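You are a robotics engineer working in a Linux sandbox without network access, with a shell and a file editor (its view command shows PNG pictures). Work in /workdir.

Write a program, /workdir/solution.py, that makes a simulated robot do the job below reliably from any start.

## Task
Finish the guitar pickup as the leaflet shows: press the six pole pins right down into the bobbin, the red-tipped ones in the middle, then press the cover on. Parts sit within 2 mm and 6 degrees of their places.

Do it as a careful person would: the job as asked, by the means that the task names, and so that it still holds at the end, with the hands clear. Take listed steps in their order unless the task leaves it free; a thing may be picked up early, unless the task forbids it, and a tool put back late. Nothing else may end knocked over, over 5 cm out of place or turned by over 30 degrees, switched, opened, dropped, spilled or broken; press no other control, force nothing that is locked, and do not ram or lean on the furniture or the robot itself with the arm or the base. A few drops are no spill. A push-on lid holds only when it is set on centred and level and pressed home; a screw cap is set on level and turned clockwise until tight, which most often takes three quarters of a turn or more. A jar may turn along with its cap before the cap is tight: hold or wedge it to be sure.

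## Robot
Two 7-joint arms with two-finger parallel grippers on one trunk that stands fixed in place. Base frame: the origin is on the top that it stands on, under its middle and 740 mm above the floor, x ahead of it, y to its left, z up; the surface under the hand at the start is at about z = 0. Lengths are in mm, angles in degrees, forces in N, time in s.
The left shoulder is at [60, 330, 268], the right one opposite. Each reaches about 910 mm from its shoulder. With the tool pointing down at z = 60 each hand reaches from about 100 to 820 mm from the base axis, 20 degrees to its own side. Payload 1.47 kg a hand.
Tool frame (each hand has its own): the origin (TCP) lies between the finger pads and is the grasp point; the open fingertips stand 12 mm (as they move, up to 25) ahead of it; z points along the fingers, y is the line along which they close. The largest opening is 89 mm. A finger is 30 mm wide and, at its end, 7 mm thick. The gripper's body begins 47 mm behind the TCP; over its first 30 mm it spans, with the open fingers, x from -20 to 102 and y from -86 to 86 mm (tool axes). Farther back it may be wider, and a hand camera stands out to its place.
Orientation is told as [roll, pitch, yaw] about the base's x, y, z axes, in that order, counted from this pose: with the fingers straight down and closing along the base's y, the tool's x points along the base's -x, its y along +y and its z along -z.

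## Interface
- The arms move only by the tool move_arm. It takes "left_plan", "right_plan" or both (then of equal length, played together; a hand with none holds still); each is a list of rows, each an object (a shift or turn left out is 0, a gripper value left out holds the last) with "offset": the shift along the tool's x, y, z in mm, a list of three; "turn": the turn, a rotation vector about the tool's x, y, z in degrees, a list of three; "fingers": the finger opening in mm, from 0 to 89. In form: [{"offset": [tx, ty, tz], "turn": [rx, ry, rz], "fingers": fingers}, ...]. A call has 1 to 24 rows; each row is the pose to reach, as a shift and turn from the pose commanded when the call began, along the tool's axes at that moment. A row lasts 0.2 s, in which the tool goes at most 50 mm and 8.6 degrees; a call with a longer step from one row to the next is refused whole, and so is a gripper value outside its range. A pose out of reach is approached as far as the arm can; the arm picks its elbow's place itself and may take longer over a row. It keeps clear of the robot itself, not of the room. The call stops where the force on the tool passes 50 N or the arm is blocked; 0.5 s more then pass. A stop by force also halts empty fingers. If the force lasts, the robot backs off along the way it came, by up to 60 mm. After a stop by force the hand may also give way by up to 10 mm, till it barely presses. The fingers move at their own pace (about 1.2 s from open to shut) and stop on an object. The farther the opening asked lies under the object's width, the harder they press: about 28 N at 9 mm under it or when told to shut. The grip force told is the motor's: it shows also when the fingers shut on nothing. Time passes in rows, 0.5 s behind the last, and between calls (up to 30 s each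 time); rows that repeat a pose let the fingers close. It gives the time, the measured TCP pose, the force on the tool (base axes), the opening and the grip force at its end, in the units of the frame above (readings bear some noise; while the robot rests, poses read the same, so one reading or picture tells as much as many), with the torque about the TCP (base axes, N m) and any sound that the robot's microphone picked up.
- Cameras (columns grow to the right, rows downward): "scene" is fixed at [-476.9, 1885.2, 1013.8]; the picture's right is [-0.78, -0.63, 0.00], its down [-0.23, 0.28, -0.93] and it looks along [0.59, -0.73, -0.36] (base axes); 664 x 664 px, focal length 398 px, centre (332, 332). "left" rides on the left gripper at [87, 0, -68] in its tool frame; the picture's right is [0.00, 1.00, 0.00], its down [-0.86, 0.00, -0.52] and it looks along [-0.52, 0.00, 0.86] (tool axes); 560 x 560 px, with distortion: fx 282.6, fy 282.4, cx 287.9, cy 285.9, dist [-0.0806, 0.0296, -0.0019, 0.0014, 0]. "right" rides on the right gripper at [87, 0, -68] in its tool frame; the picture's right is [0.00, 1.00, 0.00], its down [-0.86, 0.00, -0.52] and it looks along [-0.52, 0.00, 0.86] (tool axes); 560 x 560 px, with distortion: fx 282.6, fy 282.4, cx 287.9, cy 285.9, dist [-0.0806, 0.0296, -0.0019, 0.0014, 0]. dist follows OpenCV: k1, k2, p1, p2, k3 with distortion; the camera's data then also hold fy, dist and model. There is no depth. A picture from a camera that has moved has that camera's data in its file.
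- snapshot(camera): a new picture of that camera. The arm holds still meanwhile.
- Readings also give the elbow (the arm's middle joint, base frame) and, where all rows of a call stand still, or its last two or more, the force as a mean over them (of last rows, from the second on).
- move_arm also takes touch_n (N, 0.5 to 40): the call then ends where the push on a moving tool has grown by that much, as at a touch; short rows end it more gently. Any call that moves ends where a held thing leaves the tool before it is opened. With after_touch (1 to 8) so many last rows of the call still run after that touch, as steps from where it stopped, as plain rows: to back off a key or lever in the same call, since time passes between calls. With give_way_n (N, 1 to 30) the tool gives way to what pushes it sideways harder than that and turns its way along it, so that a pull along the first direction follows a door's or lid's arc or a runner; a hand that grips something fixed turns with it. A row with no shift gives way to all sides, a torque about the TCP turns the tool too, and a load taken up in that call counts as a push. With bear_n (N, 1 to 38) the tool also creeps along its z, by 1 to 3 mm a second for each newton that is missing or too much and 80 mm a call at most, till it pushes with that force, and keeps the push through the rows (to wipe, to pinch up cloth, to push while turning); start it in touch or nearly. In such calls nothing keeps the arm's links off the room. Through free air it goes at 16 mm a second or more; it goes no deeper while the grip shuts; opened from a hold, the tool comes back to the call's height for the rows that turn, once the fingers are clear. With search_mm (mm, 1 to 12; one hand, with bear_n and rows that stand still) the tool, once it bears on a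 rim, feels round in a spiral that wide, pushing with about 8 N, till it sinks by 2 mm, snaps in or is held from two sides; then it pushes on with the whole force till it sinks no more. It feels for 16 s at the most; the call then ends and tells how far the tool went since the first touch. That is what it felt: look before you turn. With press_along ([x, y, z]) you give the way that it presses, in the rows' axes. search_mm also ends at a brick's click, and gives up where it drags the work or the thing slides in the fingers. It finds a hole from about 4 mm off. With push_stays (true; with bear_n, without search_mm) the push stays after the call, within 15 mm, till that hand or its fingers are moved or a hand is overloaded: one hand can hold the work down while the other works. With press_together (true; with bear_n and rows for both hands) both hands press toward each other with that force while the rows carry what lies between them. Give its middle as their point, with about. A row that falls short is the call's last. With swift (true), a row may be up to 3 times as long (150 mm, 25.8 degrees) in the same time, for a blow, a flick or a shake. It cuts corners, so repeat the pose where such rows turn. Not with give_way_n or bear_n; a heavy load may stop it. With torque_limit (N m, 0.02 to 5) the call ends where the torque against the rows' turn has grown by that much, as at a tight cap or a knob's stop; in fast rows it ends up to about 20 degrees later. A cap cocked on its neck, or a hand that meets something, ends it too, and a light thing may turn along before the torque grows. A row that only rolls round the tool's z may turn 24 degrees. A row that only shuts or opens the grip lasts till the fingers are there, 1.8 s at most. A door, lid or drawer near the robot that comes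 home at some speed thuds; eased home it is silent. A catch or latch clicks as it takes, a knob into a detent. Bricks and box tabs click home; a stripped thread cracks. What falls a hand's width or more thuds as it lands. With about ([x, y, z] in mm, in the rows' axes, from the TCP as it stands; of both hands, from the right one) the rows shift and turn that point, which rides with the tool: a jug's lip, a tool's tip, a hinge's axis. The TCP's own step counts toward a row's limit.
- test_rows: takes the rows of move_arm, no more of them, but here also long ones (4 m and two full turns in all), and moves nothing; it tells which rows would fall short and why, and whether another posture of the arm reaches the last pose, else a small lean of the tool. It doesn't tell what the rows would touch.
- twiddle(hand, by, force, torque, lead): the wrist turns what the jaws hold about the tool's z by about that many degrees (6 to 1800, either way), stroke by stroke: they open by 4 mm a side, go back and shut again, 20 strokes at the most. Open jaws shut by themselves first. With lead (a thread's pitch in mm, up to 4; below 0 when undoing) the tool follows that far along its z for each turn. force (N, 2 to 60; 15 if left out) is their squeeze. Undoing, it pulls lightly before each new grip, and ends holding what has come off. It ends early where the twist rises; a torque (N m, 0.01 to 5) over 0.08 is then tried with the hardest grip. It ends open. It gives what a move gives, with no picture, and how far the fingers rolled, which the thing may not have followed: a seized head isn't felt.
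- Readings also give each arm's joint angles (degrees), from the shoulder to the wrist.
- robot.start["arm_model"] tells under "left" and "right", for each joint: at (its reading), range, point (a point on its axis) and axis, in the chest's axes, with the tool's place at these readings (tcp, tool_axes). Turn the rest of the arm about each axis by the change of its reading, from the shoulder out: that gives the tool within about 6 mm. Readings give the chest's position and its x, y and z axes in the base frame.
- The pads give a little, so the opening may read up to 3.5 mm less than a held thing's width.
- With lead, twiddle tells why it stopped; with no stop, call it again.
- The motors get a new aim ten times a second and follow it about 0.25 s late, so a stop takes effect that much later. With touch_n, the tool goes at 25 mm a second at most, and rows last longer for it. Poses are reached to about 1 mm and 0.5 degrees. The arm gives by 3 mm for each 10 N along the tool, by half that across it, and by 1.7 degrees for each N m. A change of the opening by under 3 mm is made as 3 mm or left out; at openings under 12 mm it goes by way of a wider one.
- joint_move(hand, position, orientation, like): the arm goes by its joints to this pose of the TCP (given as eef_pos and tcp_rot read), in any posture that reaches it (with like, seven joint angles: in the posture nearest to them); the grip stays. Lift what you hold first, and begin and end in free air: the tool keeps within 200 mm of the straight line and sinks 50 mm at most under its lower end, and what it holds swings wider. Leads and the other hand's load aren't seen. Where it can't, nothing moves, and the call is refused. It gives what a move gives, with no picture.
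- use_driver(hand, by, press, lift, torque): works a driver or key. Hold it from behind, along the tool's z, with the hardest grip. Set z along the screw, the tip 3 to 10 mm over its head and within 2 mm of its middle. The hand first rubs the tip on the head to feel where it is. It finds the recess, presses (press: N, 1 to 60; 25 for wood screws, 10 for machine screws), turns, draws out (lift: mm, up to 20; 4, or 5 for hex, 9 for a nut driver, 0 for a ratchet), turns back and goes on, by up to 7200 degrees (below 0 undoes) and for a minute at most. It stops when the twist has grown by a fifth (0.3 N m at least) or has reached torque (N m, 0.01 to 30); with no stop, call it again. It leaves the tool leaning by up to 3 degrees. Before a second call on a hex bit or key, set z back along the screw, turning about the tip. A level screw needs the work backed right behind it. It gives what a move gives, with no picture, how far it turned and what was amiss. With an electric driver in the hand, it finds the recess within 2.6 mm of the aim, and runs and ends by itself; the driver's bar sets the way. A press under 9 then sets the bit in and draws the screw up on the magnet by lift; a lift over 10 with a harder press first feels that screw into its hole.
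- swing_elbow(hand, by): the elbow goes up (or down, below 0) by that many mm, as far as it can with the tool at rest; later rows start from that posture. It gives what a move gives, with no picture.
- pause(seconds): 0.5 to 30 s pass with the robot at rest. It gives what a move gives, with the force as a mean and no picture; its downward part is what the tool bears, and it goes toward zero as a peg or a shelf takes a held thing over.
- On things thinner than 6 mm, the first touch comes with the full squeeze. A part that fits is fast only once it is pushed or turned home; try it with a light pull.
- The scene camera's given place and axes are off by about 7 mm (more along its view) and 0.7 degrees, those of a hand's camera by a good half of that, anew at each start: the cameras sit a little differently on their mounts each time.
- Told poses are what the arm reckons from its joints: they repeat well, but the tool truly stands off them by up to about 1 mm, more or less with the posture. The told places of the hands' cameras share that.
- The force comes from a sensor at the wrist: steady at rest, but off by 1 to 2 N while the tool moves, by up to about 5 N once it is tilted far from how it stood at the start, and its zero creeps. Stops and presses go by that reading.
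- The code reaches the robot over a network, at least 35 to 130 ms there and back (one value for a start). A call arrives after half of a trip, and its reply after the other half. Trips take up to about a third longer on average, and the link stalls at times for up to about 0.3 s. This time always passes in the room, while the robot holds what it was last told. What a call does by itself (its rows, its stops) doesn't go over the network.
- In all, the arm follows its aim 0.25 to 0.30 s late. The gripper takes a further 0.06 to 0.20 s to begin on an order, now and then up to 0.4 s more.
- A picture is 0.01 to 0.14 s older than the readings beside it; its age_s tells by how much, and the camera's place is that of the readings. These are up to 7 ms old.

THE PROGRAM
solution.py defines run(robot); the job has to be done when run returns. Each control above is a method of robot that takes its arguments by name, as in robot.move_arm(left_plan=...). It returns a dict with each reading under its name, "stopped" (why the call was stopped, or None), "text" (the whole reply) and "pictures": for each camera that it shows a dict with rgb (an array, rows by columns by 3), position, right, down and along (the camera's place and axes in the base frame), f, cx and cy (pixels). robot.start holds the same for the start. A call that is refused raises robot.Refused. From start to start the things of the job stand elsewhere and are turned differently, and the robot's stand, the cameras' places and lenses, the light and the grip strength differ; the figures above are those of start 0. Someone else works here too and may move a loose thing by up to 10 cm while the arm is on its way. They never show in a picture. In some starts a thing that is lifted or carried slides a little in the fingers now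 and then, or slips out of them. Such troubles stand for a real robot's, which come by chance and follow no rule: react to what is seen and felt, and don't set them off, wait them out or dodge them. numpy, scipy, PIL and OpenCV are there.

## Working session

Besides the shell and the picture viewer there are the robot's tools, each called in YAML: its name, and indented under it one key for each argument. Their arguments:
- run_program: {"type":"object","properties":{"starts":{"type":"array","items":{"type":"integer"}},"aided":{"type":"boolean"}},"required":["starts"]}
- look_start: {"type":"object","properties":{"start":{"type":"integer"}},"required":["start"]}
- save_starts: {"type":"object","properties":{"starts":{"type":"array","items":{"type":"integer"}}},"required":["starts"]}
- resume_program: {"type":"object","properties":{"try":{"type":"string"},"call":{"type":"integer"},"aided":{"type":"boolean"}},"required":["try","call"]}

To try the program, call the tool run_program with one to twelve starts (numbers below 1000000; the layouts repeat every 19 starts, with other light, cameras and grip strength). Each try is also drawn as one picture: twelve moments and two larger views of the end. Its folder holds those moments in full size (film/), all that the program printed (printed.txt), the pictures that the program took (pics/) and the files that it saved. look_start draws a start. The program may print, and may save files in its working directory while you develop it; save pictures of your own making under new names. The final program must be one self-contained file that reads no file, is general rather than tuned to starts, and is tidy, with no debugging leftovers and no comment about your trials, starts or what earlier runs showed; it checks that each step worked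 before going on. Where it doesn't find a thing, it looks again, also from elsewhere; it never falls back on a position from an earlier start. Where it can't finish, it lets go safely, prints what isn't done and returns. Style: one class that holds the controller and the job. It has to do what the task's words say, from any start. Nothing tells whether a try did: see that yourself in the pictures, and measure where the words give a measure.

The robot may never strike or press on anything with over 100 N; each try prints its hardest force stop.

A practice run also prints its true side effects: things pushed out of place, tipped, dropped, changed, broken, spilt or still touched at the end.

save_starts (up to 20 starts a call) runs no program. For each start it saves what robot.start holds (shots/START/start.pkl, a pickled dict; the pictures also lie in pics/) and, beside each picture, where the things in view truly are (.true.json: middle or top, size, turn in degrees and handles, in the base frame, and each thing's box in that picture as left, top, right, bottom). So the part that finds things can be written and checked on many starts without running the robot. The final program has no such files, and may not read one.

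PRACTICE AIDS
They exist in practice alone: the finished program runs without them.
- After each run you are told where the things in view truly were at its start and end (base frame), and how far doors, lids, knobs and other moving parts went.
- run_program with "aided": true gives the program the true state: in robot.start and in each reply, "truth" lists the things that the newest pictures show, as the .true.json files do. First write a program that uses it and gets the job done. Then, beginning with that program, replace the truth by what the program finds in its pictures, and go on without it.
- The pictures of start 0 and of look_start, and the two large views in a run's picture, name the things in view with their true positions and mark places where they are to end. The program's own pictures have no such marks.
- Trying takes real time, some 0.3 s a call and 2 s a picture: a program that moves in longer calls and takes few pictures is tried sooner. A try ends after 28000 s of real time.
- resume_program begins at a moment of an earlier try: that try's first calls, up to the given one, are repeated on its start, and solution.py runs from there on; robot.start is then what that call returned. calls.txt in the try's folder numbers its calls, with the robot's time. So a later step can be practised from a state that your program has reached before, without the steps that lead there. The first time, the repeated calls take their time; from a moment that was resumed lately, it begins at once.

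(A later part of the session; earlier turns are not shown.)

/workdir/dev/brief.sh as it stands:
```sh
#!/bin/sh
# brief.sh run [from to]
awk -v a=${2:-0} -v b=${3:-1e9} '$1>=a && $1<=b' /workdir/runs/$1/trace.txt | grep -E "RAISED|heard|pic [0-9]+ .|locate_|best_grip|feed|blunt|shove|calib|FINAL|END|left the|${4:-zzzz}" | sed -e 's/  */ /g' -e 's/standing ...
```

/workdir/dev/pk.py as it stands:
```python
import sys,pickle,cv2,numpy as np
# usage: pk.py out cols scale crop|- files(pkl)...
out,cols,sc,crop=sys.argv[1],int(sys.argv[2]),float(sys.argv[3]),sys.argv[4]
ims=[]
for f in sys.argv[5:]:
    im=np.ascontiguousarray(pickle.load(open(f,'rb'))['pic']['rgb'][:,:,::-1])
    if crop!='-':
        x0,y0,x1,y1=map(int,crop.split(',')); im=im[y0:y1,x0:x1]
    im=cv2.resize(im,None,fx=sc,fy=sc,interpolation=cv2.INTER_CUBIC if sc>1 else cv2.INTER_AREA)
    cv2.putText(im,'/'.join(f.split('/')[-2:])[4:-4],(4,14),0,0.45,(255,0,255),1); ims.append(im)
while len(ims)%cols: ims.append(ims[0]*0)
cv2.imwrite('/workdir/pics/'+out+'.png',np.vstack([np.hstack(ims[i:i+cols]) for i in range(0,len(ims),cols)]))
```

run_program:
  starts: [98,99,100,102,105,109,110,112]
  aided: true

```text
start 98: the program ran to its end; ended at 744 s after 403 calls; force stops 0; side effects: none; picture: runs/027_start98/film.png
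truly, at the start (base frame, mm): clamped pickup bobbin middle [243.0, -65.0, 29.0], turned -95.0 degrees; plain pole pin middle [239.0, 90.0, 22.0], turned -95.0 degrees; red-tipped pole pin middle [237.0, 66.0, 23.0], turned -95.0 degrees; red-tipped pole pin middle [276.0, 22.0, 13.0], turned -107.0 degrees; plain pole pin middle [336.0, 51.0, 13.0], turned 176.0 degrees; plain pole pin middle [313.0, 44.0, 13.0], turned 138.0 degrees; cream pickup cover middle [183.0, -182.0, 17.0], turned -123.0 degrees; pickup leaflet middle [517.0, -200.0, 133.0], turned -99.0 degrees; pickup board middle [253.0, -65.0, 9.0], turned -95.0 degrees
truly, at the end (base frame, mm): clamped pickup bobbin middle [242.0, -83.0, 29.0], turned -94.0 degrees; plain pole pin middle [240.0, -99.0, 41.0], turned -94.0 degrees; plain pole pin middle [243.0, -68.0, 41.0], turned -94.0 degrees; red-tipped pole pin middle [241.0, -88.0, 42.0], turned -94.0 degrees; red-tipped pole pin middle [242.0, -78.0, 42.0], turned -107.0 degrees; plain pole pin middle [244.0, -57.0, 41.0], turned -114.0 degrees; plain pole pin middle [240.0, -109.0, 41.0], turned -112.0 degrees; cream pickup cover middle [242.0, -83.0, 41.0], turned 86.0 degrees; pickup board middle [253.0, -66.0, 9.0], turned -95.0 degrees; pickup leaflet middle [517.0, -200.0, 133.0], turned -99.0 degrees

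start 99: the program ran to its end; ended at 1861 s after 957 calls; force stops 2, the hardest at 50 N; side effects: none; picture: runs/027_start99/film.png
truly, at the start (base frame, mm): clamped pickup bobbin middle [245.0, -10.0, 29.0], turned -90.0 degrees; plain pole pin middle [221.0, 73.0, 13.0], turned -119.0 degrees; red-tipped pole pin middle [209.0, 161.0, 13.0], turned 74.0 degrees; red-tipped pole pin middle [261.0, 96.0, 23.0], turned -90.0 degrees; plain pole pin middle [303.0, 191.0, 3.0], turned -158.0 degrees; plain pole pin middle [300.0, 102.0, 13.0], turned -124.0 degrees; cream pickup cover middle [210.0, -121.0, 17.0], turned 7.0 degrees; pickup leaflet middle [517.0, -84.0, 133.0], turned -76.0 degrees; pickup board middle [255.0, -10.0, 9.0], turned -90.0 degrees
truly, at the end (base frame, mm): clamped pickup bobbin middle [243.0, -26.0, 29.0], turned -88.0 degrees; plain pole pin middle [244.0, -52.0, 41.0], turned -43.0 degrees; plain pole pin middle [243.0, 28.0, 35.0], turned -9.0 degrees; red-tipped pole pin middle [243.0, -31.0, 42.0], turned 130.0 degrees; red-tipped pole pin middle [243.0, -21.0, 42.0], turned 74.0 degrees; plain pole pin middle [303.0, 191.0, 3.0], turned -158.0 degrees; plain pole pin middle [244.0, -42.0, 41.0], turned 76.0 degrees; cream pickup cover middle [243.0, -26.0, 43.0], turned 92.0 degrees; pickup board middle [255.0, -10.0, 9.0], turned -90.0 degrees; pickup leaflet middle [517.0, -84.0, 133.0], turned -76.0 degrees
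Looking again: there is no room to take the red pin.
Looking again: there is no room to take the red pin.
Looking again: the plain pin left the fingers.
Looking again: the plain pin doesn't go right down.
Looking again: the cover doesn't go right down.
Looking again: the fingers didn't get the cover.
Looking again: the fingers didn't get the cover.
Looking again: the fingers didn't get the cover.
Looking again: the fingers didn't get the cover.
Looking again: the fingers didn't get the cover.
Looking again: the fingers didn't get the cover.
Looking again: the fingers didn't get the cover.
Looking again: the cover is not to be seen.
Looking again: the cover is not to be seen.
Looking again: the cover is not to be seen.
Looking again: the cover is not to be seen.
Not done: 0 pins and the cover are not pressed home.

start 100: the program ran to its end; ended at 1308 s after 637 calls; force stops 0; side effects: none; picture: runs/027_start100/film.png
truly, at the start (base frame, mm): clamped pickup bobbin middle [246.0, -23.0, 29.0], turned -90.0 degrees; plain pole pin middle [229.0, 131.0, 22.0], turned -90.0 degrees; plain pole pin middle [229.0, 83.0, 22.0], turned -90.0 degrees; red-tipped pole pin middle [198.0, 149.0, 13.0], turned -160.0 degrees; red-tipped pole pin middle [261.0, 83.0, 23.0], turned -90.0 degrees; plain pole pin middle [326.0, 192.0, 3.0], turned 11.0 degrees; plain pole pin middle [299.0, 96.0, 13.0], turned -155.0 degrees; cream pickup cover middle [233.0, -185.0, 17.0], turned -4.0 degrees; pickup leaflet middle [512.0, -107.0, 133.0], turned -102.0 degrees; pickup board middle [256.0, -23.0, 9.0], turned -90.0 degrees
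truly, at the end (base frame, mm): clamped pickup bobbin middle [246.0, -23.0, 29.0], turned -90.0 degrees; plain pole pin middle [246.0, -8.0, 41.0], turned 1.0 degrees; plain pole pin middle [246.0, -39.0, 41.0], turned -91.0 degrees; red-tipped pole pin middle [246.0, -29.0, 42.0], turned 72.0 degrees; red-tipped pole pin middle [246.0, -18.0, 42.0], turned 90.0 degrees; plain pole pin middle [246.0, -49.0, 41.0], turned 96.0 degrees; plain pole pin middle [246.0, 3.0, 41.0], turned 161.0 degrees; cream pickup cover middle [246.0, -23.0, 41.0], turned 90.0 degrees; pickup board middle [256.0, -23.0, 9.0], turned -90.0 degrees; pickup leaflet middle [512.0, -107.0, 133.0], turned -102.0 degrees
Looking again: the plain pin left the fingers.
Looking again: the plain pin left the fingers.
Looking again: the plain pin left the fingers.
Looking again: the plain pin left the fingers.

start 102: the program ran to its end; ended at 837 s after 456 calls; force stops 0; side effects: none; picture: runs/027_start102/film.png
truly, at the start (base frame, mm): clamped pickup bobbin middle [272.0, -115.0, 29.0], turned -63.0 degrees; plain pole pin middle [209.0, 48.0, 13.0], turned 179.0 degrees; plain pole pin middle [229.0, -4.0, 22.0], turned -90.0 degrees; red-tipped pole pin middle [261.0, -4.0, 23.0], turned -90.0 degrees; plain pole pin middle [287.0, 74.0, 13.0], turned -30.0 degrees; plain pole pin middle [261.0, 20.0, 22.0], turned -90.0 degrees; cream pickup cover middle [279.0, -272.0, 17.0], turned 157.0 degrees; pickup leaflet middle [538.0, -174.0, 133.0], turned -96.0 degrees; pickup board middle [255.0, -110.0, 9.0], turned -90.0 degrees
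truly, at the end (base frame, mm): clamped pickup bobbin middle [272.0, -115.0, 29.0], turned -63.0 degrees; plain pole pin middle [284.0, -138.0, 41.0], turned -79.0 degrees; plain pole pin middle [279.0, -129.0, 41.0], turned -63.0 degrees; red-tipped pole pin middle [274.0, -120.0, 42.0], turned -46.0 degrees; red-tipped pole pin middle [269.0, -110.0, 42.0], turned -59.0 degrees; plain pole pin middle [260.0, -92.0, 41.0], turned 4.0 degrees; plain pole pin middle [265.0, -101.0, 41.0], turned -63.0 degrees; cream pickup cover middle [272.0, -115.0, 41.0], turned 117.0 degrees; pickup board middle [255.0, -110.0, 9.0], turned -90.0 degrees; pickup leaflet middle [538.0, -174.0, 133.0], turned -96.0 degrees

start 105: the program ran to its end; ended at 1964 s after 1129 calls; force stops 0; side effects: none; picture: runs/027_start105/film.png
truly, at the start (base frame, mm): clamped pickup bobbin middle [207.0, -19.0, 29.0], turned -167.0 degrees; plain pole pin middle [174.0, 105.0, 22.0], turned -89.0 degrees; plain pole pin middle [174.0, 57.0, 22.0], turned -89.0 degrees; red-tipped pole pin middle [174.0, 81.0, 23.0], turned -89.0 degrees; red-tipped pole pin middle [206.0, 57.0, 23.0], turned -89.0 degrees; plain pole pin middle [243.0, 98.0, 13.0], turned 73.0 degrees; plain pole pin middle [206.0, 81.0, 22.0], turned -89.0 degrees; cream pickup cover middle [173.0, -226.0, 17.0], turned -56.0 degrees; pickup leaflet middle [481.0, -57.0, 133.0], turned -81.0 degrees; pickup board middle [202.0, -49.0, 9.0], turned -89.0 degrees
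truly, at the end (base frame, mm): clamped pickup bobbin middle [210.0, -35.0, 29.0], turned -169.0 degrees; red-tipped pole pin middle [215.0, -34.0, 42.0], turned -79.0 degrees; red-tipped pole pin middle [205.0, -36.0, 42.0], turned 178.0 degrees; plain pole pin middle [146.0, -36.0, 35.0], turned 72.0 degrees; plain pole pin middle [225.0, -32.0, 41.0], turned 175.0 degrees; cream pickup cover middle [173.0, -227.0, 17.0], turned -56.0 degrees; pickup board middle [202.0, -49.0, 9.0], turned -89.0 degrees; pickup leaflet middle [481.0, -57.0, 133.0], turned -81.0 degrees
Looking again: the plain pin left the fingers.
Looking again: the plain pin doesn't go right down.
Looking again: the plain pin isn't in its hole.
Looking again: the plain pin left the fingers.
Looking again: the plain pin left the fingers.
Looking again: the arm was stopped on its way.
Looking again: the plain pin left the fingers.
Looking again: the fingers met something beside the plain pin.
Looking again: the fingers met something beside the plain pin.
Looking again: no plain pin is to be had.
Looking again: the fingers met something beside the plain pin.
Looking again: no plain pin is to be had.
Looking again: the fingers met something beside the plain pin.
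Not done: 2 pins and the cover are not pressed home.

start 109: the program ran to its end; ended at 932 s after 487 calls; force stops 0; side effects: none; picture: runs/027_start109/film.png
truly, at the start (base frame, mm): clamped pickup bobbin middle [225.0, -74.0, 29.0], turned 12.0 degrees; plain pole pin middle [229.0, 144.0, 22.0], turned -90.0 degrees; plain pole pin middle [229.0, 96.0, 22.0], turned -90.0 degrees; red-tipped pole pin middle [150.0, 125.0, 3.0], turned 139.0 degrees; red-tipped pole pin middle [311.0, 67.0, 13.0], turned -78.0 degrees; plain pole pin middle [259.0, 201.0, 3.0], turned 159.0 degrees; plain pole pin middle [261.0, 120.0, 22.0], turned -90.0 degrees; cream pickup cover middle [234.0, -174.0, 17.0], turned 116.0 degrees; pickup leaflet middle [521.0, 40.0, 133.0], turned -103.0 degrees; pickup board middle [255.0, -10.0, 9.0], turned -90.0 degrees
truly, at the end (base frame, mm): clamped pickup bobbin middle [225.0, -74.0, 29.0], turned 12.0 degrees; plain pole pin middle [210.0, -78.0, 41.0], turned 169.0 degrees; plain pole pin middle [200.0, -80.0, 41.0], turned -168.0 degrees; red-tipped pole pin middle [230.0, -73.0, 42.0], turned 83.0 degrees; red-tipped pole pin middle [220.0, -75.0, 42.0], turned 173.0 degrees; plain pole pin middle [251.0, -69.0, 41.0], turned 42.0 degrees; plain pole pin middle [241.0, -71.0, 41.0], turned -169.0 degrees; cream pickup cover middle [225.0, -74.0, 41.0], turned 12.0 degrees; pickup board middle [255.0, -10.0, 9.0], turned -90.0 degrees; pickup leaflet middle [521.0, 40.0, 133.0], turned -103.0 degrees

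start 110: the program ran to its end; ended at 740 s after 394 calls; force stops 0; side effects: none; picture: runs/027_start110/film.png
truly, at the start (base frame, mm): clamped pickup bobbin middle [245.0, -10.0, 29.0], turned -90.0 degrees; plain pole pin middle [229.0, 144.0, 22.0], turned -90.0 degrees; plain pole pin middle [229.0, 96.0, 22.0], turned -90.0 degrees; red-tipped pole pin middle [229.0, 120.0, 23.0], turned -90.0 degrees; red-tipped pole pin middle [261.0, 96.0, 23.0], turned -90.0 degrees; plain pole pin middle [281.0, 158.0, 13.0], turned 4.0 degrees; plain pole pin middle [261.0, 120.0, 22.0], turned -90.0 degrees; cream pickup cover middle [271.0, -169.0, 17.0], turned -175.0 degrees; pickup leaflet middle [502.0, -74.0, 133.0], turned -86.0 degrees; pickup board middle [255.0, -10.0, 9.0], turned -90.0 degrees
truly, at the end (base frame, mm): clamped pickup bobbin middle [245.0, -10.0, 29.0], turned -90.0 degrees; plain pole pin middle [245.0, -26.0, 41.0], turned -112.0 degrees; plain pole pin middle [245.0, 16.0, 41.0], turned 90.0 degrees; red-tipped pole pin middle [245.0, -15.0, 42.0], turned 179.0 degrees; red-tipped pole pin middle [245.0, -5.0, 42.0], turned 89.0 degrees; plain pole pin middle [245.0, -36.0, 41.0], turned -79.0 degrees; plain pole pin middle [245.0, 6.0, 41.0], turned 89.0 degrees; cream pickup cover middle [245.0, -10.0, 41.0], turned 90.0 degrees; pickup board middle [255.0, -10.0, 9.0], turned -90.0 degrees; pickup leaflet middle [502.0, -74.0, 133.0], turned -86.0 degrees

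start 112: the program ran to its end; ended at 866 s after 462 calls; force stops 0; side effects: none; picture: runs/027_start112/film.png
truly, at the start (base frame, mm): clamped pickup bobbin middle [253.0, -16.0, 29.0], turned -86.0 degrees; plain pole pin middle [234.0, 182.0, 3.0], turned -137.0 degrees; plain pole pin middle [230.0, 89.0, 22.0], turned -86.0 degrees; red-tipped pole pin middle [227.0, 155.0, 13.0], turned -123.0 degrees; red-tipped pole pin middle [315.0, 25.0, 13.0], turned 171.0 degrees; plain pole pin middle [310.0, 171.0, 13.0], turned -160.0 degrees; plain pole pin middle [260.0, 115.0, 22.0], turned -86.0 degrees; cream pickup cover middle [201.0, -128.0, 17.0], turned -6.0 degrees; pickup leaflet middle [547.0, 47.0, 133.0], turned -89.0 degrees; pickup board middle [263.0, -15.0, 9.0], turned -86.0 degrees
truly, at the end (base frame, mm): clamped pickup bobbin middle [253.0, -16.0, 29.0], turned -86.0 degrees; plain pole pin middle [254.0, -42.0, 41.0], turned 141.0 degrees; plain pole pin middle [254.0, -32.0, 41.0], turned -86.0 degrees; red-tipped pole pin middle [253.0, -22.0, 42.0], turned -85.0 degrees; red-tipped pole pin middle [252.0, -11.0, 42.0], turned -131.0 degrees; plain pole pin middle [251.0, 10.0, 41.0], turned 69.0 degrees; plain pole pin middle [252.0, -1.0, 41.0], turned 123.0 degrees; cream pickup cover middle [253.0, -16.0, 41.0], turned -86.0 degrees; pickup board middle [263.0, -16.0, 9.0], turned -86.0 degrees; pickup leaflet middle [547.0, 47.0, 133.0], turned -89.0 degrees
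Looking again: the plain pin left the fingers.
```

```bash
cd /workdir; cat > dev/slips.py <<'E'
import sys,glob,re
for f in sorted(sum([glob.glob('/workdir/runs/%s_start*/trace.txt'%a) for a in sys.argv[1:]],[])):
    L=open(f).read().split('\n'); takes=0; last=None; seen=set()
    for i,l in enumerate(L):
        if re.match(r'\s*[\d.]+ take \(',l):
            takes+=1; last=i
        if 'RAISED' in l and 'left the' in l and last not in seen:
            seen.add(last)
            k=last-1; m=re.search(r'(\[.*?\]) (\[.*?\]) F.* op ([\d.]+)',L[k]); g=re.search(r'width=([\d.]+)( skew=\S+)?',L[last])
            st='stand' if 'standing=True' in L[last] else 'lie'
            j=i-1
            while not re.search(r' (mv\d+|swing)',L[j]): j-=1
            n=re.search(r'(mv\d+\S*( \S+=\S+)*|swing) . (\[.*?\]) (\[.*?\])',L[j])
            t0=float(L[last].split()[0]); t1=float(L[j].split()[0])
            nxt=next((re.sub(r'.*pic \d+','',x)[:60] for x in L[i:] if re.search(r'pic \d+ .*(plain|red|cream)',x)),'')
            print(f.split('/')[-2][4:],'take',takes,st,'tilt',round(eval(m[2])[1]),'op',m[3],g[0],'t %.0f +%.1f'%(t0,t1-t0),n[1],n[3],'thud' if 'thud' in L[j] else '',nxt)
    print('  ',f.split('/')[-2],'takes',takes)
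E
python dev/slips.py 026 027
```

```text
start79 take 3 lie tilt 68 op 6.0 width=6.00 t 189 +6.4 swing [298.6, 319.2, 298.8] thud  red-t[315, 391, 3] y159 t90;
start79 take 7 stand tilt 0 op 6.4 width=6.00 t 376 +3.2 swing [247.8, 1.8, 156.0]   plain[247, 37, 27] y-81 t0;
   026_start79 takes 7
start80 take 15 lie tilt 0 op 17.5 width=17.00 skew=24 t 856 +8.0 mv4 [338.9, 341.4, 56.6]   plain[357, 310, 3] y9 t90;
   026_start80 takes 18
start84 take 5 lie tilt 68 op 6.5 width=6.00 t 298 +3.3 mv7 [350.7, 357.2, 132.3]   red-t[344, 330, 3] y169 t90;
   026_start84 takes 18
   026_start87 takes 12
   026_start92 takes 15
   026_start94 takes 15
start100 take 8 lie tilt 68 op 6.3 width=6.00 t 498 +3.6 mv7 [347.7, 359.1, 132.8]   plain[341, 326, 3] y169 t90;
start100 take 9 lie tilt 0 op 5.9 width=6.00 skew=0 t 558 +3.6 mv7 [339.2, 325.4, 134.2]   plain[338, 326, 3] y170 t90;
start100 take 12 stand tilt 0 op 6.3 width=6.00 t 722 +4.2 swing [392.8, 105.6, 153.9] thud  plain[426, 144, 3] y-16 t90;
start100 take 14 lie tilt 0 op 5.9 width=6.00 skew=0 t 849 +4.7 swing [344.4, 340.1, 134.3] thud  plain[246, 3, 46] y161 t1;
   027_start100 takes 21
   027_start102 takes 15
start105 take 4 stand tilt 0 op 6.5 width=6.00 t 241 +4.8 swing [308.8, 359.1, 153.7] thud  plain[313, 364, 3] y-3 t90;
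start105 take 13 lie tilt 0 op 6.0 width=6.00 skew=0 t 891 +8.8 mv24 touc=2.0 [342.7, 325.9, 47.1]   plain[346, 420, 3] y-10 t90;
start105 take 16 stand tilt 0 op 6.5 width=6.00 t 1066 +1.8 mv6 [343.6, 416.9, 134.7] thud  plain[298, 441, 3] y-118 t90;
start105 take 17 lie tilt 0 op 6.0 width=6.00 skew=0 t 1161 +5.6 swing [345.9, 341.7, 134.5] thud  plain[343, 345, 3] y-14 t90;
   027_start105 takes 20
   027_start109 takes 16
   027_start110 takes 12
start112 take 12 lie tilt 0 op 6.3 width=6.00 skew=0 t 633 +11.1 swing [331.4, 290.9, 143.2] thud  plain[342, 277, 3] y9 t90;
   027_start112 takes 15
   027_start98 takes 13
start99 take 3 lie tilt 68 op 6.4 width=6.00 t 330 +3.3 mv7 [324.8, 358.0, 133.2]   plain[318, 317, 3] y-11 t90;
   027_start99 takes 19
```

```bash
cd /workdir; W=150 dev/brief.sh 027_start99 740 1330 "measure_block \(" | grep -v "best_grip\|blunt\|fit_pin RAISED" | sed -e 's/measure_block.*yaw=/mb /' | tail -48
```

```text
 741.6 pic 59 red-t[245, -16, 50] y123 t3;
 741.6 mb -89.71> [-0.71, -0.68, 0.74, 0.63, -1.32, -1.29]
 752.1 mv16 bear=22 give=1 l [247.0, -19.3, 74.7] [0.3, 0.2, 0.1] F [-1.2, 1.8, 23.9] op 0.0 ['heard: snap']
 756.9 pic 60 red-t[245, -16, 42] y123 t0;
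 759.6 locate_pin (plain) -> (<top=[299.7 101.5 16. ] yaw=83.52 kind=plain  pointed=False>, left)
 800.4 pic 62 plain[345, 341, 3] y170 t90;
 800.4 locate_pin (plain) -> (<top=[345.6 339.9 6. ] yaw=80.19 kind=plain  pointed=False>, left)
 863.8 pic 65 plain[345, 337, 9] y-118 t0;
 863.8 locate_pin (plain) -> (<top=[345.2 336.9 17. ] yaw=90.31 kind=plain standing=True>, left)
 885.7 mb -89.77> [-0.63, -0.74, 0.73, 0.66, -1.09, -1.05]
 914.2 feed ([245.5 -27.4 82.4], R, 4.50, 7.00) -> True
 926.5 pic 67 plain[245, -26, 48] y75 t4;
 926.5 mb -89.76> [-0.72, -0.7, 0.74, 0.62, 0.6, -1.31]
 937.4 mv16 bear=22 give=1 l [245.3, -31.3, 72.7] [0.3, 0.3, 0.3] F [-0.5, -0.5, 20.5] op 0.0 ['heard: snap']
 942.3 pic 68 plain[245, -26, 41] y75 t1;
 944.5 locate_pin (plain) -> (<top=[220.9 70.8 16. ] yaw=148.92 kind=plain  pointed=False>, left)
 977.5 pic 70 clamp[245, -29, 29] y-90 t0; plain[252, -16, 50] y-85 t90; red-t[245, -34, 42] y128 t0; red-t[245, -23, 42] y72 t0; plain[245, -44, 41] 
 977.5 mb -89.59> [-0.84, -0.95, 0.65, 0.61, 0.78, -1.23]
 977.5 shove_block (left, <top=[220.9 70.8 16. ] yaw=148.92 kind=plain  pointed=False>, inf) -> True
 979.0 locate_pin (plain) -> (<top=[220.8 70.9 16. ] yaw=148.87 kind=plain  pointed=False>, left)
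1021.4 locate_pin (plain) -> (<top=[347.3 339.7 6. ] yaw=73.34 kind=plain  pointed=False>, left)
1083.9 locate_pin (plain) -> (<top=[344.1 336.5 17. ] yaw=90.30 kind=plain standing=True>, left)
1105.7 pic 76 plain[246, -101, 127] y69 t8;
1105.7 mb -89.63> [-0.67, -0.63, 0.69, 0.62, 0.63, -0.99]
1131.0 feed ([245.4 -3.7 82.1], R, 4.50, 7.00) -> True
1142.5 pic 77 plain[303, -4, 13] y-62 t90; plain[245, 4, 50] y-176 t90;
1142.5 mb -89.62> [0.71, -0.91, 0.72, 0.61, 0.73, -1.26]
1170.0 locate_pin (plain) -> (<top=[302.9 -4.9 16. ] yaw=26.88 kind=plain  pointed=False>, left)
1202.5 locate_pin (plain) -> (<top=[344.9 340. 6. ] yaw=78.97 kind=plain  pointed=False>, left)
1266.2 locate_pin (plain) -> (<top=[344.8 336.1 17. ] yaw=90.30 kind=plain standing=True>, left)
1284.1 pic 84 plain[245, 42, 127] y-49 t8;
1284.1 mb -89.49> [0.64, -0.76, 0.71, 0.61, 0.7, -1.28]
1295.7 feed ([245.5 -54.4 82.5], R, 4.50, 7.00) -> True
1304.1 pic 85 plain[245, -53, 47] y-49 t1;
1304.1 mb -89.57> [0.74, -0.86, 0.71, 0.59, 0.75, 0.77]
1315.1 mv16 bear=22 give=1 l [245.3, -57.9, 72.5] [-0.2, -0.1, 0.7] F [-1.0, 1.8, 23.4] op 0.0 ['heard: snap']
1319.9 pic 86 plain[245, -53, 41] y-49 t0;
1319.9 locate_cover () -> (<top=[ 210.3 -122.1 24. ] yaw=6.76 lie=upright>, left)
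```

```bash
cd /workdir; W=190 dev/brief.sh 027_start99 440 745 "measure_block \(" | grep -v "best_grip\|blunt\|fit_pin RAISED" | sed -e 's/measure_block.*yaw=/mb /' | tail -22; awk '$1>1106 && $1<1166' runs/027_start99/trace.txt | grep -v swing | cut -c1-170
```

```text
 480.0 pic 46 plain[344, 417, 9] y120 t0;
 480.0 locate_pin (plain) -> (<top=[344. 416.2 17. ] yaw=90.31 kind=plain standing=True>, left)
 505.8 pic 47 plain[245, -82, 126] y0 t8;
 505.8 mb -89.74> [-0.65, -0.82, 0.74, -1.1, -1.07, -1.04]
 529.8 feed ([245.4 4.3 82.6], R, 4.50, 7.00) -> True
 541.5 pic 48 plain[247, 2, 51] y-49 t51;
 541.5 mb -89.77> [-0.7, 0.23, 0.36, -1.26, -1.34, -1.28]
 560.8 press RAISED the plain pin doesn't go right down
 572.1 mb -89.83> [-0.72, 0.44, 0.4, -1.25, -1.35, -1.28]
 575.1 mb -89.81> [-0.69, 0.41, 0.39, -1.2, -1.32, -1.3]
 597.3 pic 54 plain[251, 1, 50] y-90 t90;
 606.7 locate_pin (red) -> (<top=[211.6 161.3 16. ] yaw=163.16 kind=red  pointed=True>, right)
 655.9 pic 56 red-t[345, 291, 3] y-10 t90;
 655.9 locate_pin (red) -> (<top=[346. 291.1 6. ] yaw=80.18 kind=red  pointed=True>, left)
 693.5 pic 57 red-t[345, 337, 10] y-82 t0;
 693.5 locate_pin (red) -> (<top=[345.2 336.6 19. ] yaw=90.19 kind=red standing=True>, left)
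 715.2 mb -89.78> [-0.67, -0.7, 0.74, -1.08, -1.07, -1.0]
 729.5 feed ([245.6 -16.8 84.2], R, 4.50, 7.00) -> True
 741.6 pic 59 red-t[245, -16, 50] y123 t3;
 741.6 mb -89.71> [-0.71, -0.68, 0.74, 0.63, -1.32, -1.29]
1108.6     mv2 l [245.0, -3.5, 102.5] [0.0, -0.3, -89.9] F [-0.2, 0.6, 0.1] op 6.4  
1110.1     mv4 touc=6 l [246.3, -3.7, 90.1] [-0.1, 0.2, -89.4] F [-0.1, 0.7, 0.2] op 6.4  
1112.7     mv20 touc=3.0 l [246.2, -4.0, 81.9] [-0.1, 0.2, -89.4] F [-0.1, 0.8, 0.2] op 6.4 row 10: TOUCH 
1112.7 feel (left, [245.4  -3.7  68.1], 3.00) -> 13.80
1115.7     mv12 bear=8 give=1 l [246.3, -4.9, 82.0] [0.1, -0.1, -89.4] F [-0.2, 1.8, 9.5] op 6.4  
1126.5     mv4 bear=8 sear=3.5 l [245.6, 2.2, 75.5] [-0.5, 0.5, -89.8] F [-0.3, 1.3, 2.5] op 6.0 row 4: it sank and bears again, or is held from two sides 
1129.5     mv12 bear=10 give=1 l [245.6, 2.3, 75.4] [-0.3, 0.2, -89.9] F [-1.8, 1.6, 11.1] op 6.0  
1131.0     mv4 bear=1 give=1 l [245.0, 2.5, 75.7] [-0.2, -0.1, -89.9] F [0.0, -1.8, 1.5] op 6.0  
1131.0 feed ([245.4  -3.7  82.1], R, 4.50, 7.00) -> True
1132.0     mv1 fing=14.4 l [245.0, 3.4, 74.3] [-0.3, 0.5, -89.9] F [-0.2, 0.7, 0.4] op 14.0  
1133.5     mv4 l [245.2, 3.0, 94.9] [-0.2, 0.4, -89.8] F [-0.2, 0.5, 0.2] op 14.0  
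1134.8     mv3 l [245.2, 3.4, 134.8] [-0.2, 0.4, -89.8] F [-0.1, 0.5, 0.0] op 14.0  
1136.0     mv1 fing=0.0 l [245.2, 3.3, 134.7] [-0.3, 0.4, -89.8] F [-0.3, 0.5, 0.1] op 0.0  
1142.5 pic 77 plain[303, -4, 13] y-62 t90; plain[245, 4, 50] y-176 t90;
1142.5 measure_block () -> <hand=left position=[243.3 -31.1 231.9]> <top=[245.6 -29.6  32. ] yaw=-89.62> [0.71, -0.91, 0.72, 0.61, 0.73, -1.26]
1145.0     mv2 l [246.1, -1.4, 102.7] [0.1, 0.4, 0.1] F [-0.2, 0.6, 0.4] op 0.0  
1146.5     mv4 touc=6 l [245.0, -1.1, 91.4] [0.1, -0.2, 0.6] F [-0.2, 0.8, 0.4] op 0.0  
1149.9     mv19 touc=2.0 l [245.1, -1.1, 77.5] [0.2, -0.2, 0.6] F [-0.1, 0.7, 1.0] op 0.0 row 14: TOUCH 
1149.9 feel (left, [245.4  -1.1  70.3]) -> 7.20
1153.7     mv16 bear=22 give=1 l [247.5, -11.5, 71.4] [-0.7, -0.6, 0.5] F [-0.4, -0.6, 22.3] op 0.0  
1157.6     mv16 bear=30 give=1 l [247.8, -12.0, 71.3] [0.4, 0.1, 0.5] F [-0.2, -0.2, 29.5] op 0.0  
1161.5     mv16 bear=38 give=1 l [247.9, -11.9, 71.3] [0.2, 0.3, 0.4] F [0.0, -0.7, 38.1] op 0.0  
1163.3     mv6 bear=1 give=1 l [245.6, -10.3, 72.4] [1.0, 0.7, 0.5] F [-0.1, -1.7, 3.2] op 0.0  
1165.0     mv5 l [245.0, -8.6, 133.1] [1.2, 0.8, 0.6] F [-0.3, 0.4, 0.5] op 0.0  
1165.0 press (plain pin, [245.4  -1.1  73.3], R) -> None
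1165.0 fit_pin (0, plain) -> None
```

```bash
cd /workdir; cat > dev/feeds.py <<'E'
import sys,glob,re,numpy as np
np.set_printoptions(precision=1,suppress=True,linewidth=200)
def pose(l):
    m=re.search(r' [lr] (\[.*?\]) (\[.*?\]) F (\[.*?\])',l); return [np.array(eval(x)) for x in m.groups()]
rows=[]
for f in sorted(sum([glob.glob('/workdir/runs/%s_start*/trace.txt'%a) for a in sys.argv[1:]],[])):
    L=open(f).read().split('\n'); out=[]
    for i,l in enumerate(L):
        if re.match(r'\s*[\d.]+ take \(',l): take=L[i-1]; src='T' if pose(take)[0][1]>230 else 'H'
        m=re.match(r'\s*[\d.]+ feed \(\[(.*?)\], R, 4.50.*-> (\w+)',l)
        if m:
            tgt=np.array(m[1].split(),float); k=i-1
            while 'feel (' not in L[k]: k-=1
            first=pose(L[k-1]); fin=pose(L[i-1] if 'mv' in L[i-1] else L[i-2]); search=any('sear' in x for x in L[k:i])
            a=np.radians(first[1][2]); X=-np.array([np.cos(a),np.sin(a),0]); Y=np.array([-np.sin(a),np.cos(a),0])
            e=lambda p:np.array([(p[0]-tgt)@X,(p[0]-tgt)@Y,tgt[2]-p[0][2]])
            out.append('%s%s%d %s>%s'%(src,'S' if search else ' ',round(first[1][2]/90)%4,e(first),e(fin)))
            rows.append((src=='T',search,*e(first),*e(fin)))
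    print(f.split('/')[-2][9:],' '.join(o for o in out if 'S' in o))
r=np.array(rows)
for t in (0,1):
    q=r[r[:,0]==t]; print('table' if t else 'holder',len(q),'searched',q[:,1].sum()); q=q[np.abs(q[:,5:7]).max(1)<4]; print(q[:,2:].mean(0).round(2).tolist(),q[:,2:].std(0).round(2).tolist())
print(np.sort(r[:,4]).round(1))
E
python dev/feeds.py 026 027
```

```text
79 
80 TS1 [ 0.9 -0.3  0.4]>[0.2 1.3 9.9]
84 
87 TS1 [ 0.1 -0.2  1.3]>[0.7 0.8 8.2]
92 HS1 [ 0.7 -0.1  0.4]>[-0.9 -0.7  8. ] TS1 [0.6 0.2 0.9]>[-0.4 -0.3  8.5]
94 
100 TS3 [-0.   0.4  0.9]>[0.2 1.3 9.4] TS1 [ 0.3 -0.3  1.3]>[-0.8 -0.5  9.3]
102 TS1 [0.5 0.1 1.3]>[-0.4 -1.1  9.9]
105 TS0 [ 0.3 -0.3  0.1]>[-4.7 -1.3  5.8] HS2 [0.5 0.5 2.6]>[-1.6 -3.3  4.5] HS2 [-0.   0.1  2.8]>[-6.8  0.2  9.7]
109 TS0 [-0.6 -0.1  0.6]>[ 0.6  0.9 10.4] TS0 [ 0.  -0.1  1.6]>[0.9 1.  9.7]
110 HS3 [-0.2  0.5  1.4]>[0.6 1.5 9.3] HS3 [-0.5  0.5  0.9]>[-0.4  1.2  7.8] HS3 [-0.1  0.1  0.7]>[-0.3  1.3  9.7]
112 HS3 [-0.3  0.9  0.3]>[3.  1.1 7.6] TS3 [-0.1  0.4  0.1]>[2.8 1.7 9.1]
98 
99 TS3 [-0.6  0.7  0.1]>[-2.9 -0.8  7.2] TS3 [0.1 0.  0.8]>[ 2.  -0.4  8.4] TS3 [-0.3  0.8  0.2]>[ 6.2 -0.3  6.4]
holder 37 searched 7.0
[0.04, -0.04, 1.63, -0.1, 0.01, 8.59] [0.4, 0.46, 0.96, 0.82, 0.99, 1.1]
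table 44 searched 13.0
[0.14, -0.08, 1.41, 0.05, 0.04, 9.06] [0.42, 0.39, 0.73, 0.86, 0.8, 1.03]
[0.1 0.1 0.1 0.2 0.2 0.2 0.3 0.4 0.4 0.5 0.5 0.6 0.6 0.7 0.7 0.7 0.8 0.8 0.9 0.9 0.9 0.9 0.9 1.  1.1 1.1 1.2 1.2 1.2 1.2 1.2 1.3 1.3 1.3 1.3 1.3 1.3 1.3 1.4 1.4 1.4 1.4 1.4 1.4 1.5 1.5 1.5 1.6 1.6
 1.6 1.6 1.6 1.7 1.7 1.8 1.8 1.8 1.8 1.9 1.9 1.9 2.  2.  2.  2.1 2.1 2.1 2.2 2.2 2.3 2.3 2.4 2.4 2.5 2.6 2.8 2.9 3.7 3.9 4.  4.4]
```

```bash
cd /workdir; W=150 dev/brief.sh 027_start105 330 1700 "measure_block \(" | grep -v "best_grip\|blunt\|fit_pin RAISED\|locate_pin\|lay_down RAI" | sed -e 's/measure_block.*yaw=/mb /' | head -64 | cut -c1-120; grep -B4 "stopped on its way" runs/027_start105/trace.txt | head -6 | cut -c1-220
```

```text
 341.5 pic 36 plain[345, 417, 9] y-26 t0;
 362.0 pic 37 plain[274, -9, 130] y-172 t7;
 362.0 mb 13.09> [-1.4, -1.35, 0.67, 0.81, -0.89, -0.72]
 383.1 feed ([190.3 -22.5 82.7], R, 4.50, 7.00) -> True
 390.6 pic 38 plain[195, -18, 50] y131 t90;
 390.6 mb 13.10> [-1.41, -0.05, 0.45, 0.84, -0.86, -0.65]
 439.1 mb 12.97> [-1.38, -0.09, 0.45, 0.83, -0.88, -0.7]
 449.9 feed ([220.6 -15.5 82.1], R, 4.50, 7.00) -> True
 457.8 pic 42 plain[222, -16, 47] y176 t1;
 457.8 mb 13.09> [-1.39, -0.01, 0.45, 0.84, 0.98, -0.71]
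 468.7 mv16 bear=22 give=1 l [223.7, -15.3, 72.3] [-0.2, 0.7, 103.2] F [0.4, -0.5, 21.5] op 0.0 ['heard: snap']
 475.4 pic 43 plain[222, -16, 41] y177 t0;
 497.0 pic 45 plain[136, -31, 131] y13 t8;
 497.0 mb 13.11> [-1.23, 0.08, 0.38, 0.79, 0.96, -0.55]
 527.9 feed ([181. -25.1 81.5], R, 4.50, 7.00) -> False
 530.6 pic 46 plain[195, -13, 50] y143 t90; plain[137, -31, 134] y29 t19;
 530.6 mb 11.29> [-1.21, -0.11, 0.44, 0.82, 0.95, -0.59]
 556.1 feed ([180.8 -21.4 81.5], R, 4.50, 7.00) -> True
 564.1 pic 47 plain[178, -22, 50] y45 t66;
 564.1 mb 11.34> [-0.03, 0.15, 0.55, 0.82, 0.94, -0.68]
 586.3 press RAISED the plain pin doesn't go right down
 589.4 pic 48 plain[176, -19, 50] y102 t90;
 603.5 mb 11.27> [-0.85, 0.1, 0.51, 0.81, 0.9, -0.68]
 641.5 pic 54 plain[346, 342, 3] y170 t90;
 767.5 pic 60 plain[345, 336, 9] y-91 t0;
 789.3 pic 61 plain[134, -26, 131] y166 t8;
 789.3 mb 11.46> [-0.72, 0.08, 0.47, 0.82, 0.98, -0.58]
 803.5 feed ([180.8 -21.2 82.2], R, 4.50, 7.00) -> True
 811.5 pic 62 plain[181, -3, 35] y-85 t90; plain[161, 25, 13] y96 t90; plain[143, -18, 35] y72 t89;
 811.5 mb 11.40> [-1.42, -1.37, 0.7, 0.82, 0.96, -0.76]
 825.9 mb 11.32> [-1.35, -1.34, 0.7, 0.82, 0.91, -0.7]
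 871.8 pic 69 clamp[210, -35, 29] y-169 t0; plain[183, -14, 35] y95 t90; red-t[215, -34, 42] y-79 t0; red-t[205, -36, 42
 871.8 mb 11.18> [-1.39, -1.38, 0.66, 0.79, 0.97, -0.78]
 871.8 shove_block (left, <top=[159.4 25.8 16. ] yaw=5.38 kind=plain  pointed=False>, 2.16) -> True
 900.1 feel RAISED the plain pin left the fingers
 916.9 mb 11.21> [-1.36, -1.32, 0.69, 0.85, 0.93, -0.7]
 984.3 pic 78 plain[346, 420, 3] y-10 t90;
1067.5 mv6 l [343.6, 416.9, 134.7] [-0.2, 0.0, 0.8] F [0.3, -0.6, 0.1] op 0.0 ['heard: thud']
1067.5 measure_block RAISED the plain pin left the fingers
1068.3 swing l [343.7, 416.9, 134.6] [-0.2, 0.0, 0.8] F [0.3, -0.6, 0.2] op 0.0 stopped: the held thing left the tool 
1068.3 survey RAISED the arm was stopped on its way
1075.8 pic 82 plain[298, 441, 3] y-118 t90;
1104.5 mb 11.20> [-1.36, -1.33, 0.68, 0.84, 0.92, -0.73]
1166.5 swing l [345.9, 341.7, 134.5] [0.1, 0.2, -100.9] F [0.3, -1.0, 0.1] op 0.0 stopped: the held thing left the tool 
1172.3 pic 90 plain[343, 345, 3] y-14 t90;
1185.5 mb 11.26> [-1.33, -1.32, 0.67, 0.83, 0.92, -0.71]
1337.2 pic 104 plain[360, 427, 3] y96 t90;
1405.8 pic 108 plain[321, 289, 3] y-10 t90;
1448.3 take RAISED the fingers met something beside the plain pin
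1465.3 mb 11.26> [-1.34, -1.3, 0.68, 0.82, 0.91, -0.71]
1510.4 take RAISED the fingers met something beside the plain pin
1527.8 mb 11.25> [-1.36, -1.35, 0.67, 0.83, 0.93, -0.7]
1685.2 mb 11.20> [-1.36, -1.3, 0.68, 0.81, 0.92, -0.68]
1067.5     mv6 l [343.6, 416.9, 134.7] [-0.2, 0.0, 0.8] F [0.3, -0.6, 0.1] op 0.0  ['heard: thud']
1067.5 measure_block RAISED the plain pin left the fingers
1067.5 fit_pin RAISED the plain pin left the fingers
1068.3     swing l [343.7, 416.9, 134.6] [-0.2, 0.0, 0.8] F [0.3, -0.6, 0.2] op 0.0 stopped: the held thing left the tool 
1068.3 survey RAISED the arm was stopped on its way
```

```bash
cd /workdir; awk '$1>1410 && $1<1450' runs/027_start105/trace.txt | grep -v "swing" | cut -c1-200; python dev/pk.py out 4 2 200,80,380,250 runs/027_start99/p048.pkl runs/027_start99/p054.pkl runs/027_start99/p070.pkl runs/027_start99/p077.pkl runs/027_start105/p038.pkl runs/027_start105/p047.pkl runs/027_start105/p062.pkl runs/027_start105/p111.pkl
```

```text
1413.7     mv1 fing=89.0 l [302.1, 222.5, 138.3] [0.1, -35.3, -99.8] F [-0.2, -0.6, -0.3] op 88.9  
1414.7     mv2 l [302.7, 223.1, 106.4] [0.1, -34.8, -99.9] F [-0.3, -1.0, -0.3] op 88.9  
1418.8     mv17 touc=6 l [302.2, 222.3, 32.1] [-0.2, -34.8, -99.9] F [-0.3, -0.8, -0.3] op 88.9  
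1418.8 pic 109
1418.8 bluntness (<hand=left position=[320.8 330.8  38.9]>, [320.5 297.6   3. ], [0.2 1.  0. ]) -> 0.95
1420.9     mv7 l [302.0, 222.5, 138.0] [-0.1, -34.7, -99.9] F [-0.4, -0.8, -0.3] op 88.9  
1424.8     mv2 l [335.1, 355.6, 106.2] [0.0, -34.9, 80.2] F [1.2, -0.9, 0.9] op 88.9  
1428.6     mv16 touc=6 l [335.9, 355.9, 31.6] [0.0, -34.9, 80.2] F [1.2, -0.8, 0.7] op 88.9  
1428.6 pic 110
1428.6 bluntness (<hand=left position=[316.6 248.   38.1]>, [317.6 280.8   3. ], [-0.2 -1.  -0. ]) -> -0.91
1428.6 tell_ends (<top=[319.  289.2   6. ] yaw=80.08 kind=plain standing=False pointed=False>) -> <top=[319.  289.2   6. ] yaw=80.08 kind=plain standing=False pointed=True>
1428.6 best_grip (left, , 5.00) -> <position=[322.5 309.3  24.3] opening=14 cost=0 width=6.00 room=103.75 rating=-2.69 aside=[ 0.1  0.4 -0. ]>
1430.8     mv7 l [335.3, 355.9, 138.1] [-0.3, -35.3, 80.3] F [1.2, -0.7, 0.7] op 88.9  
1436.8     mv1 fing=14.0 l [322.6, 309.3, 132.9] [0.0, 68.0, 79.9] F [-1.0, -0.9, -0.6] op 14.0  
1437.8     mv2 l [322.2, 309.3, 101.0] [0.0, 68.1, 80.0] F [-0.9, -0.9, -0.4] op 14.0  
1441.4     mv15 touc=6 l [323.0, 310.0, 35.3] [-0.1, 68.0, 80.4] F [-1.0, -0.9, -0.7] op 14.0  
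1442.6     mv13 touc=2.0 l [323.0, 310.0, 33.6] [-0.1, 67.9, 80.4] F [-0.9, -0.9, -0.1] op 14.0 row 3: TOUCH 
1442.6 feel (left, [322.5 309.3  21.3]) -> 12.29
1443.9     mv3 l [322.6, 308.9, 36.9] [-0.1, 68.0, 80.4] F [-0.8, -1.0, -0.7] op 14.0  
1445.5     mv15 touc=2.0 l [322.7, 310.0, 33.8] [-0.1, 68.0, 80.4] F [-0.8, -1.0, -0.3] op 14.0 row 5: TOUCH 
1445.5 feel (left, [322.6 309.9  21.3]) -> 12.49
1446.7     mv3 l [322.9, 309.8, 36.9] [-0.1, 68.0, 80.4] F [-0.8, -1.1, -0.6] op 14.0  
1448.3     mv15 touc=2.0 l [322.3, 310.2, 34.0] [-0.1, 67.9, 80.4] F [-0.5, -0.9, -0.5] op 14.0 row 5: TOUCH 
1448.3 feel (left, [322.7 310.4  21.3]) -> 12.69
1448.3 take RAISED the fingers met something beside the plain pin
1448.3 fit_pin RAISED the fingers met something beside the plain pin
```

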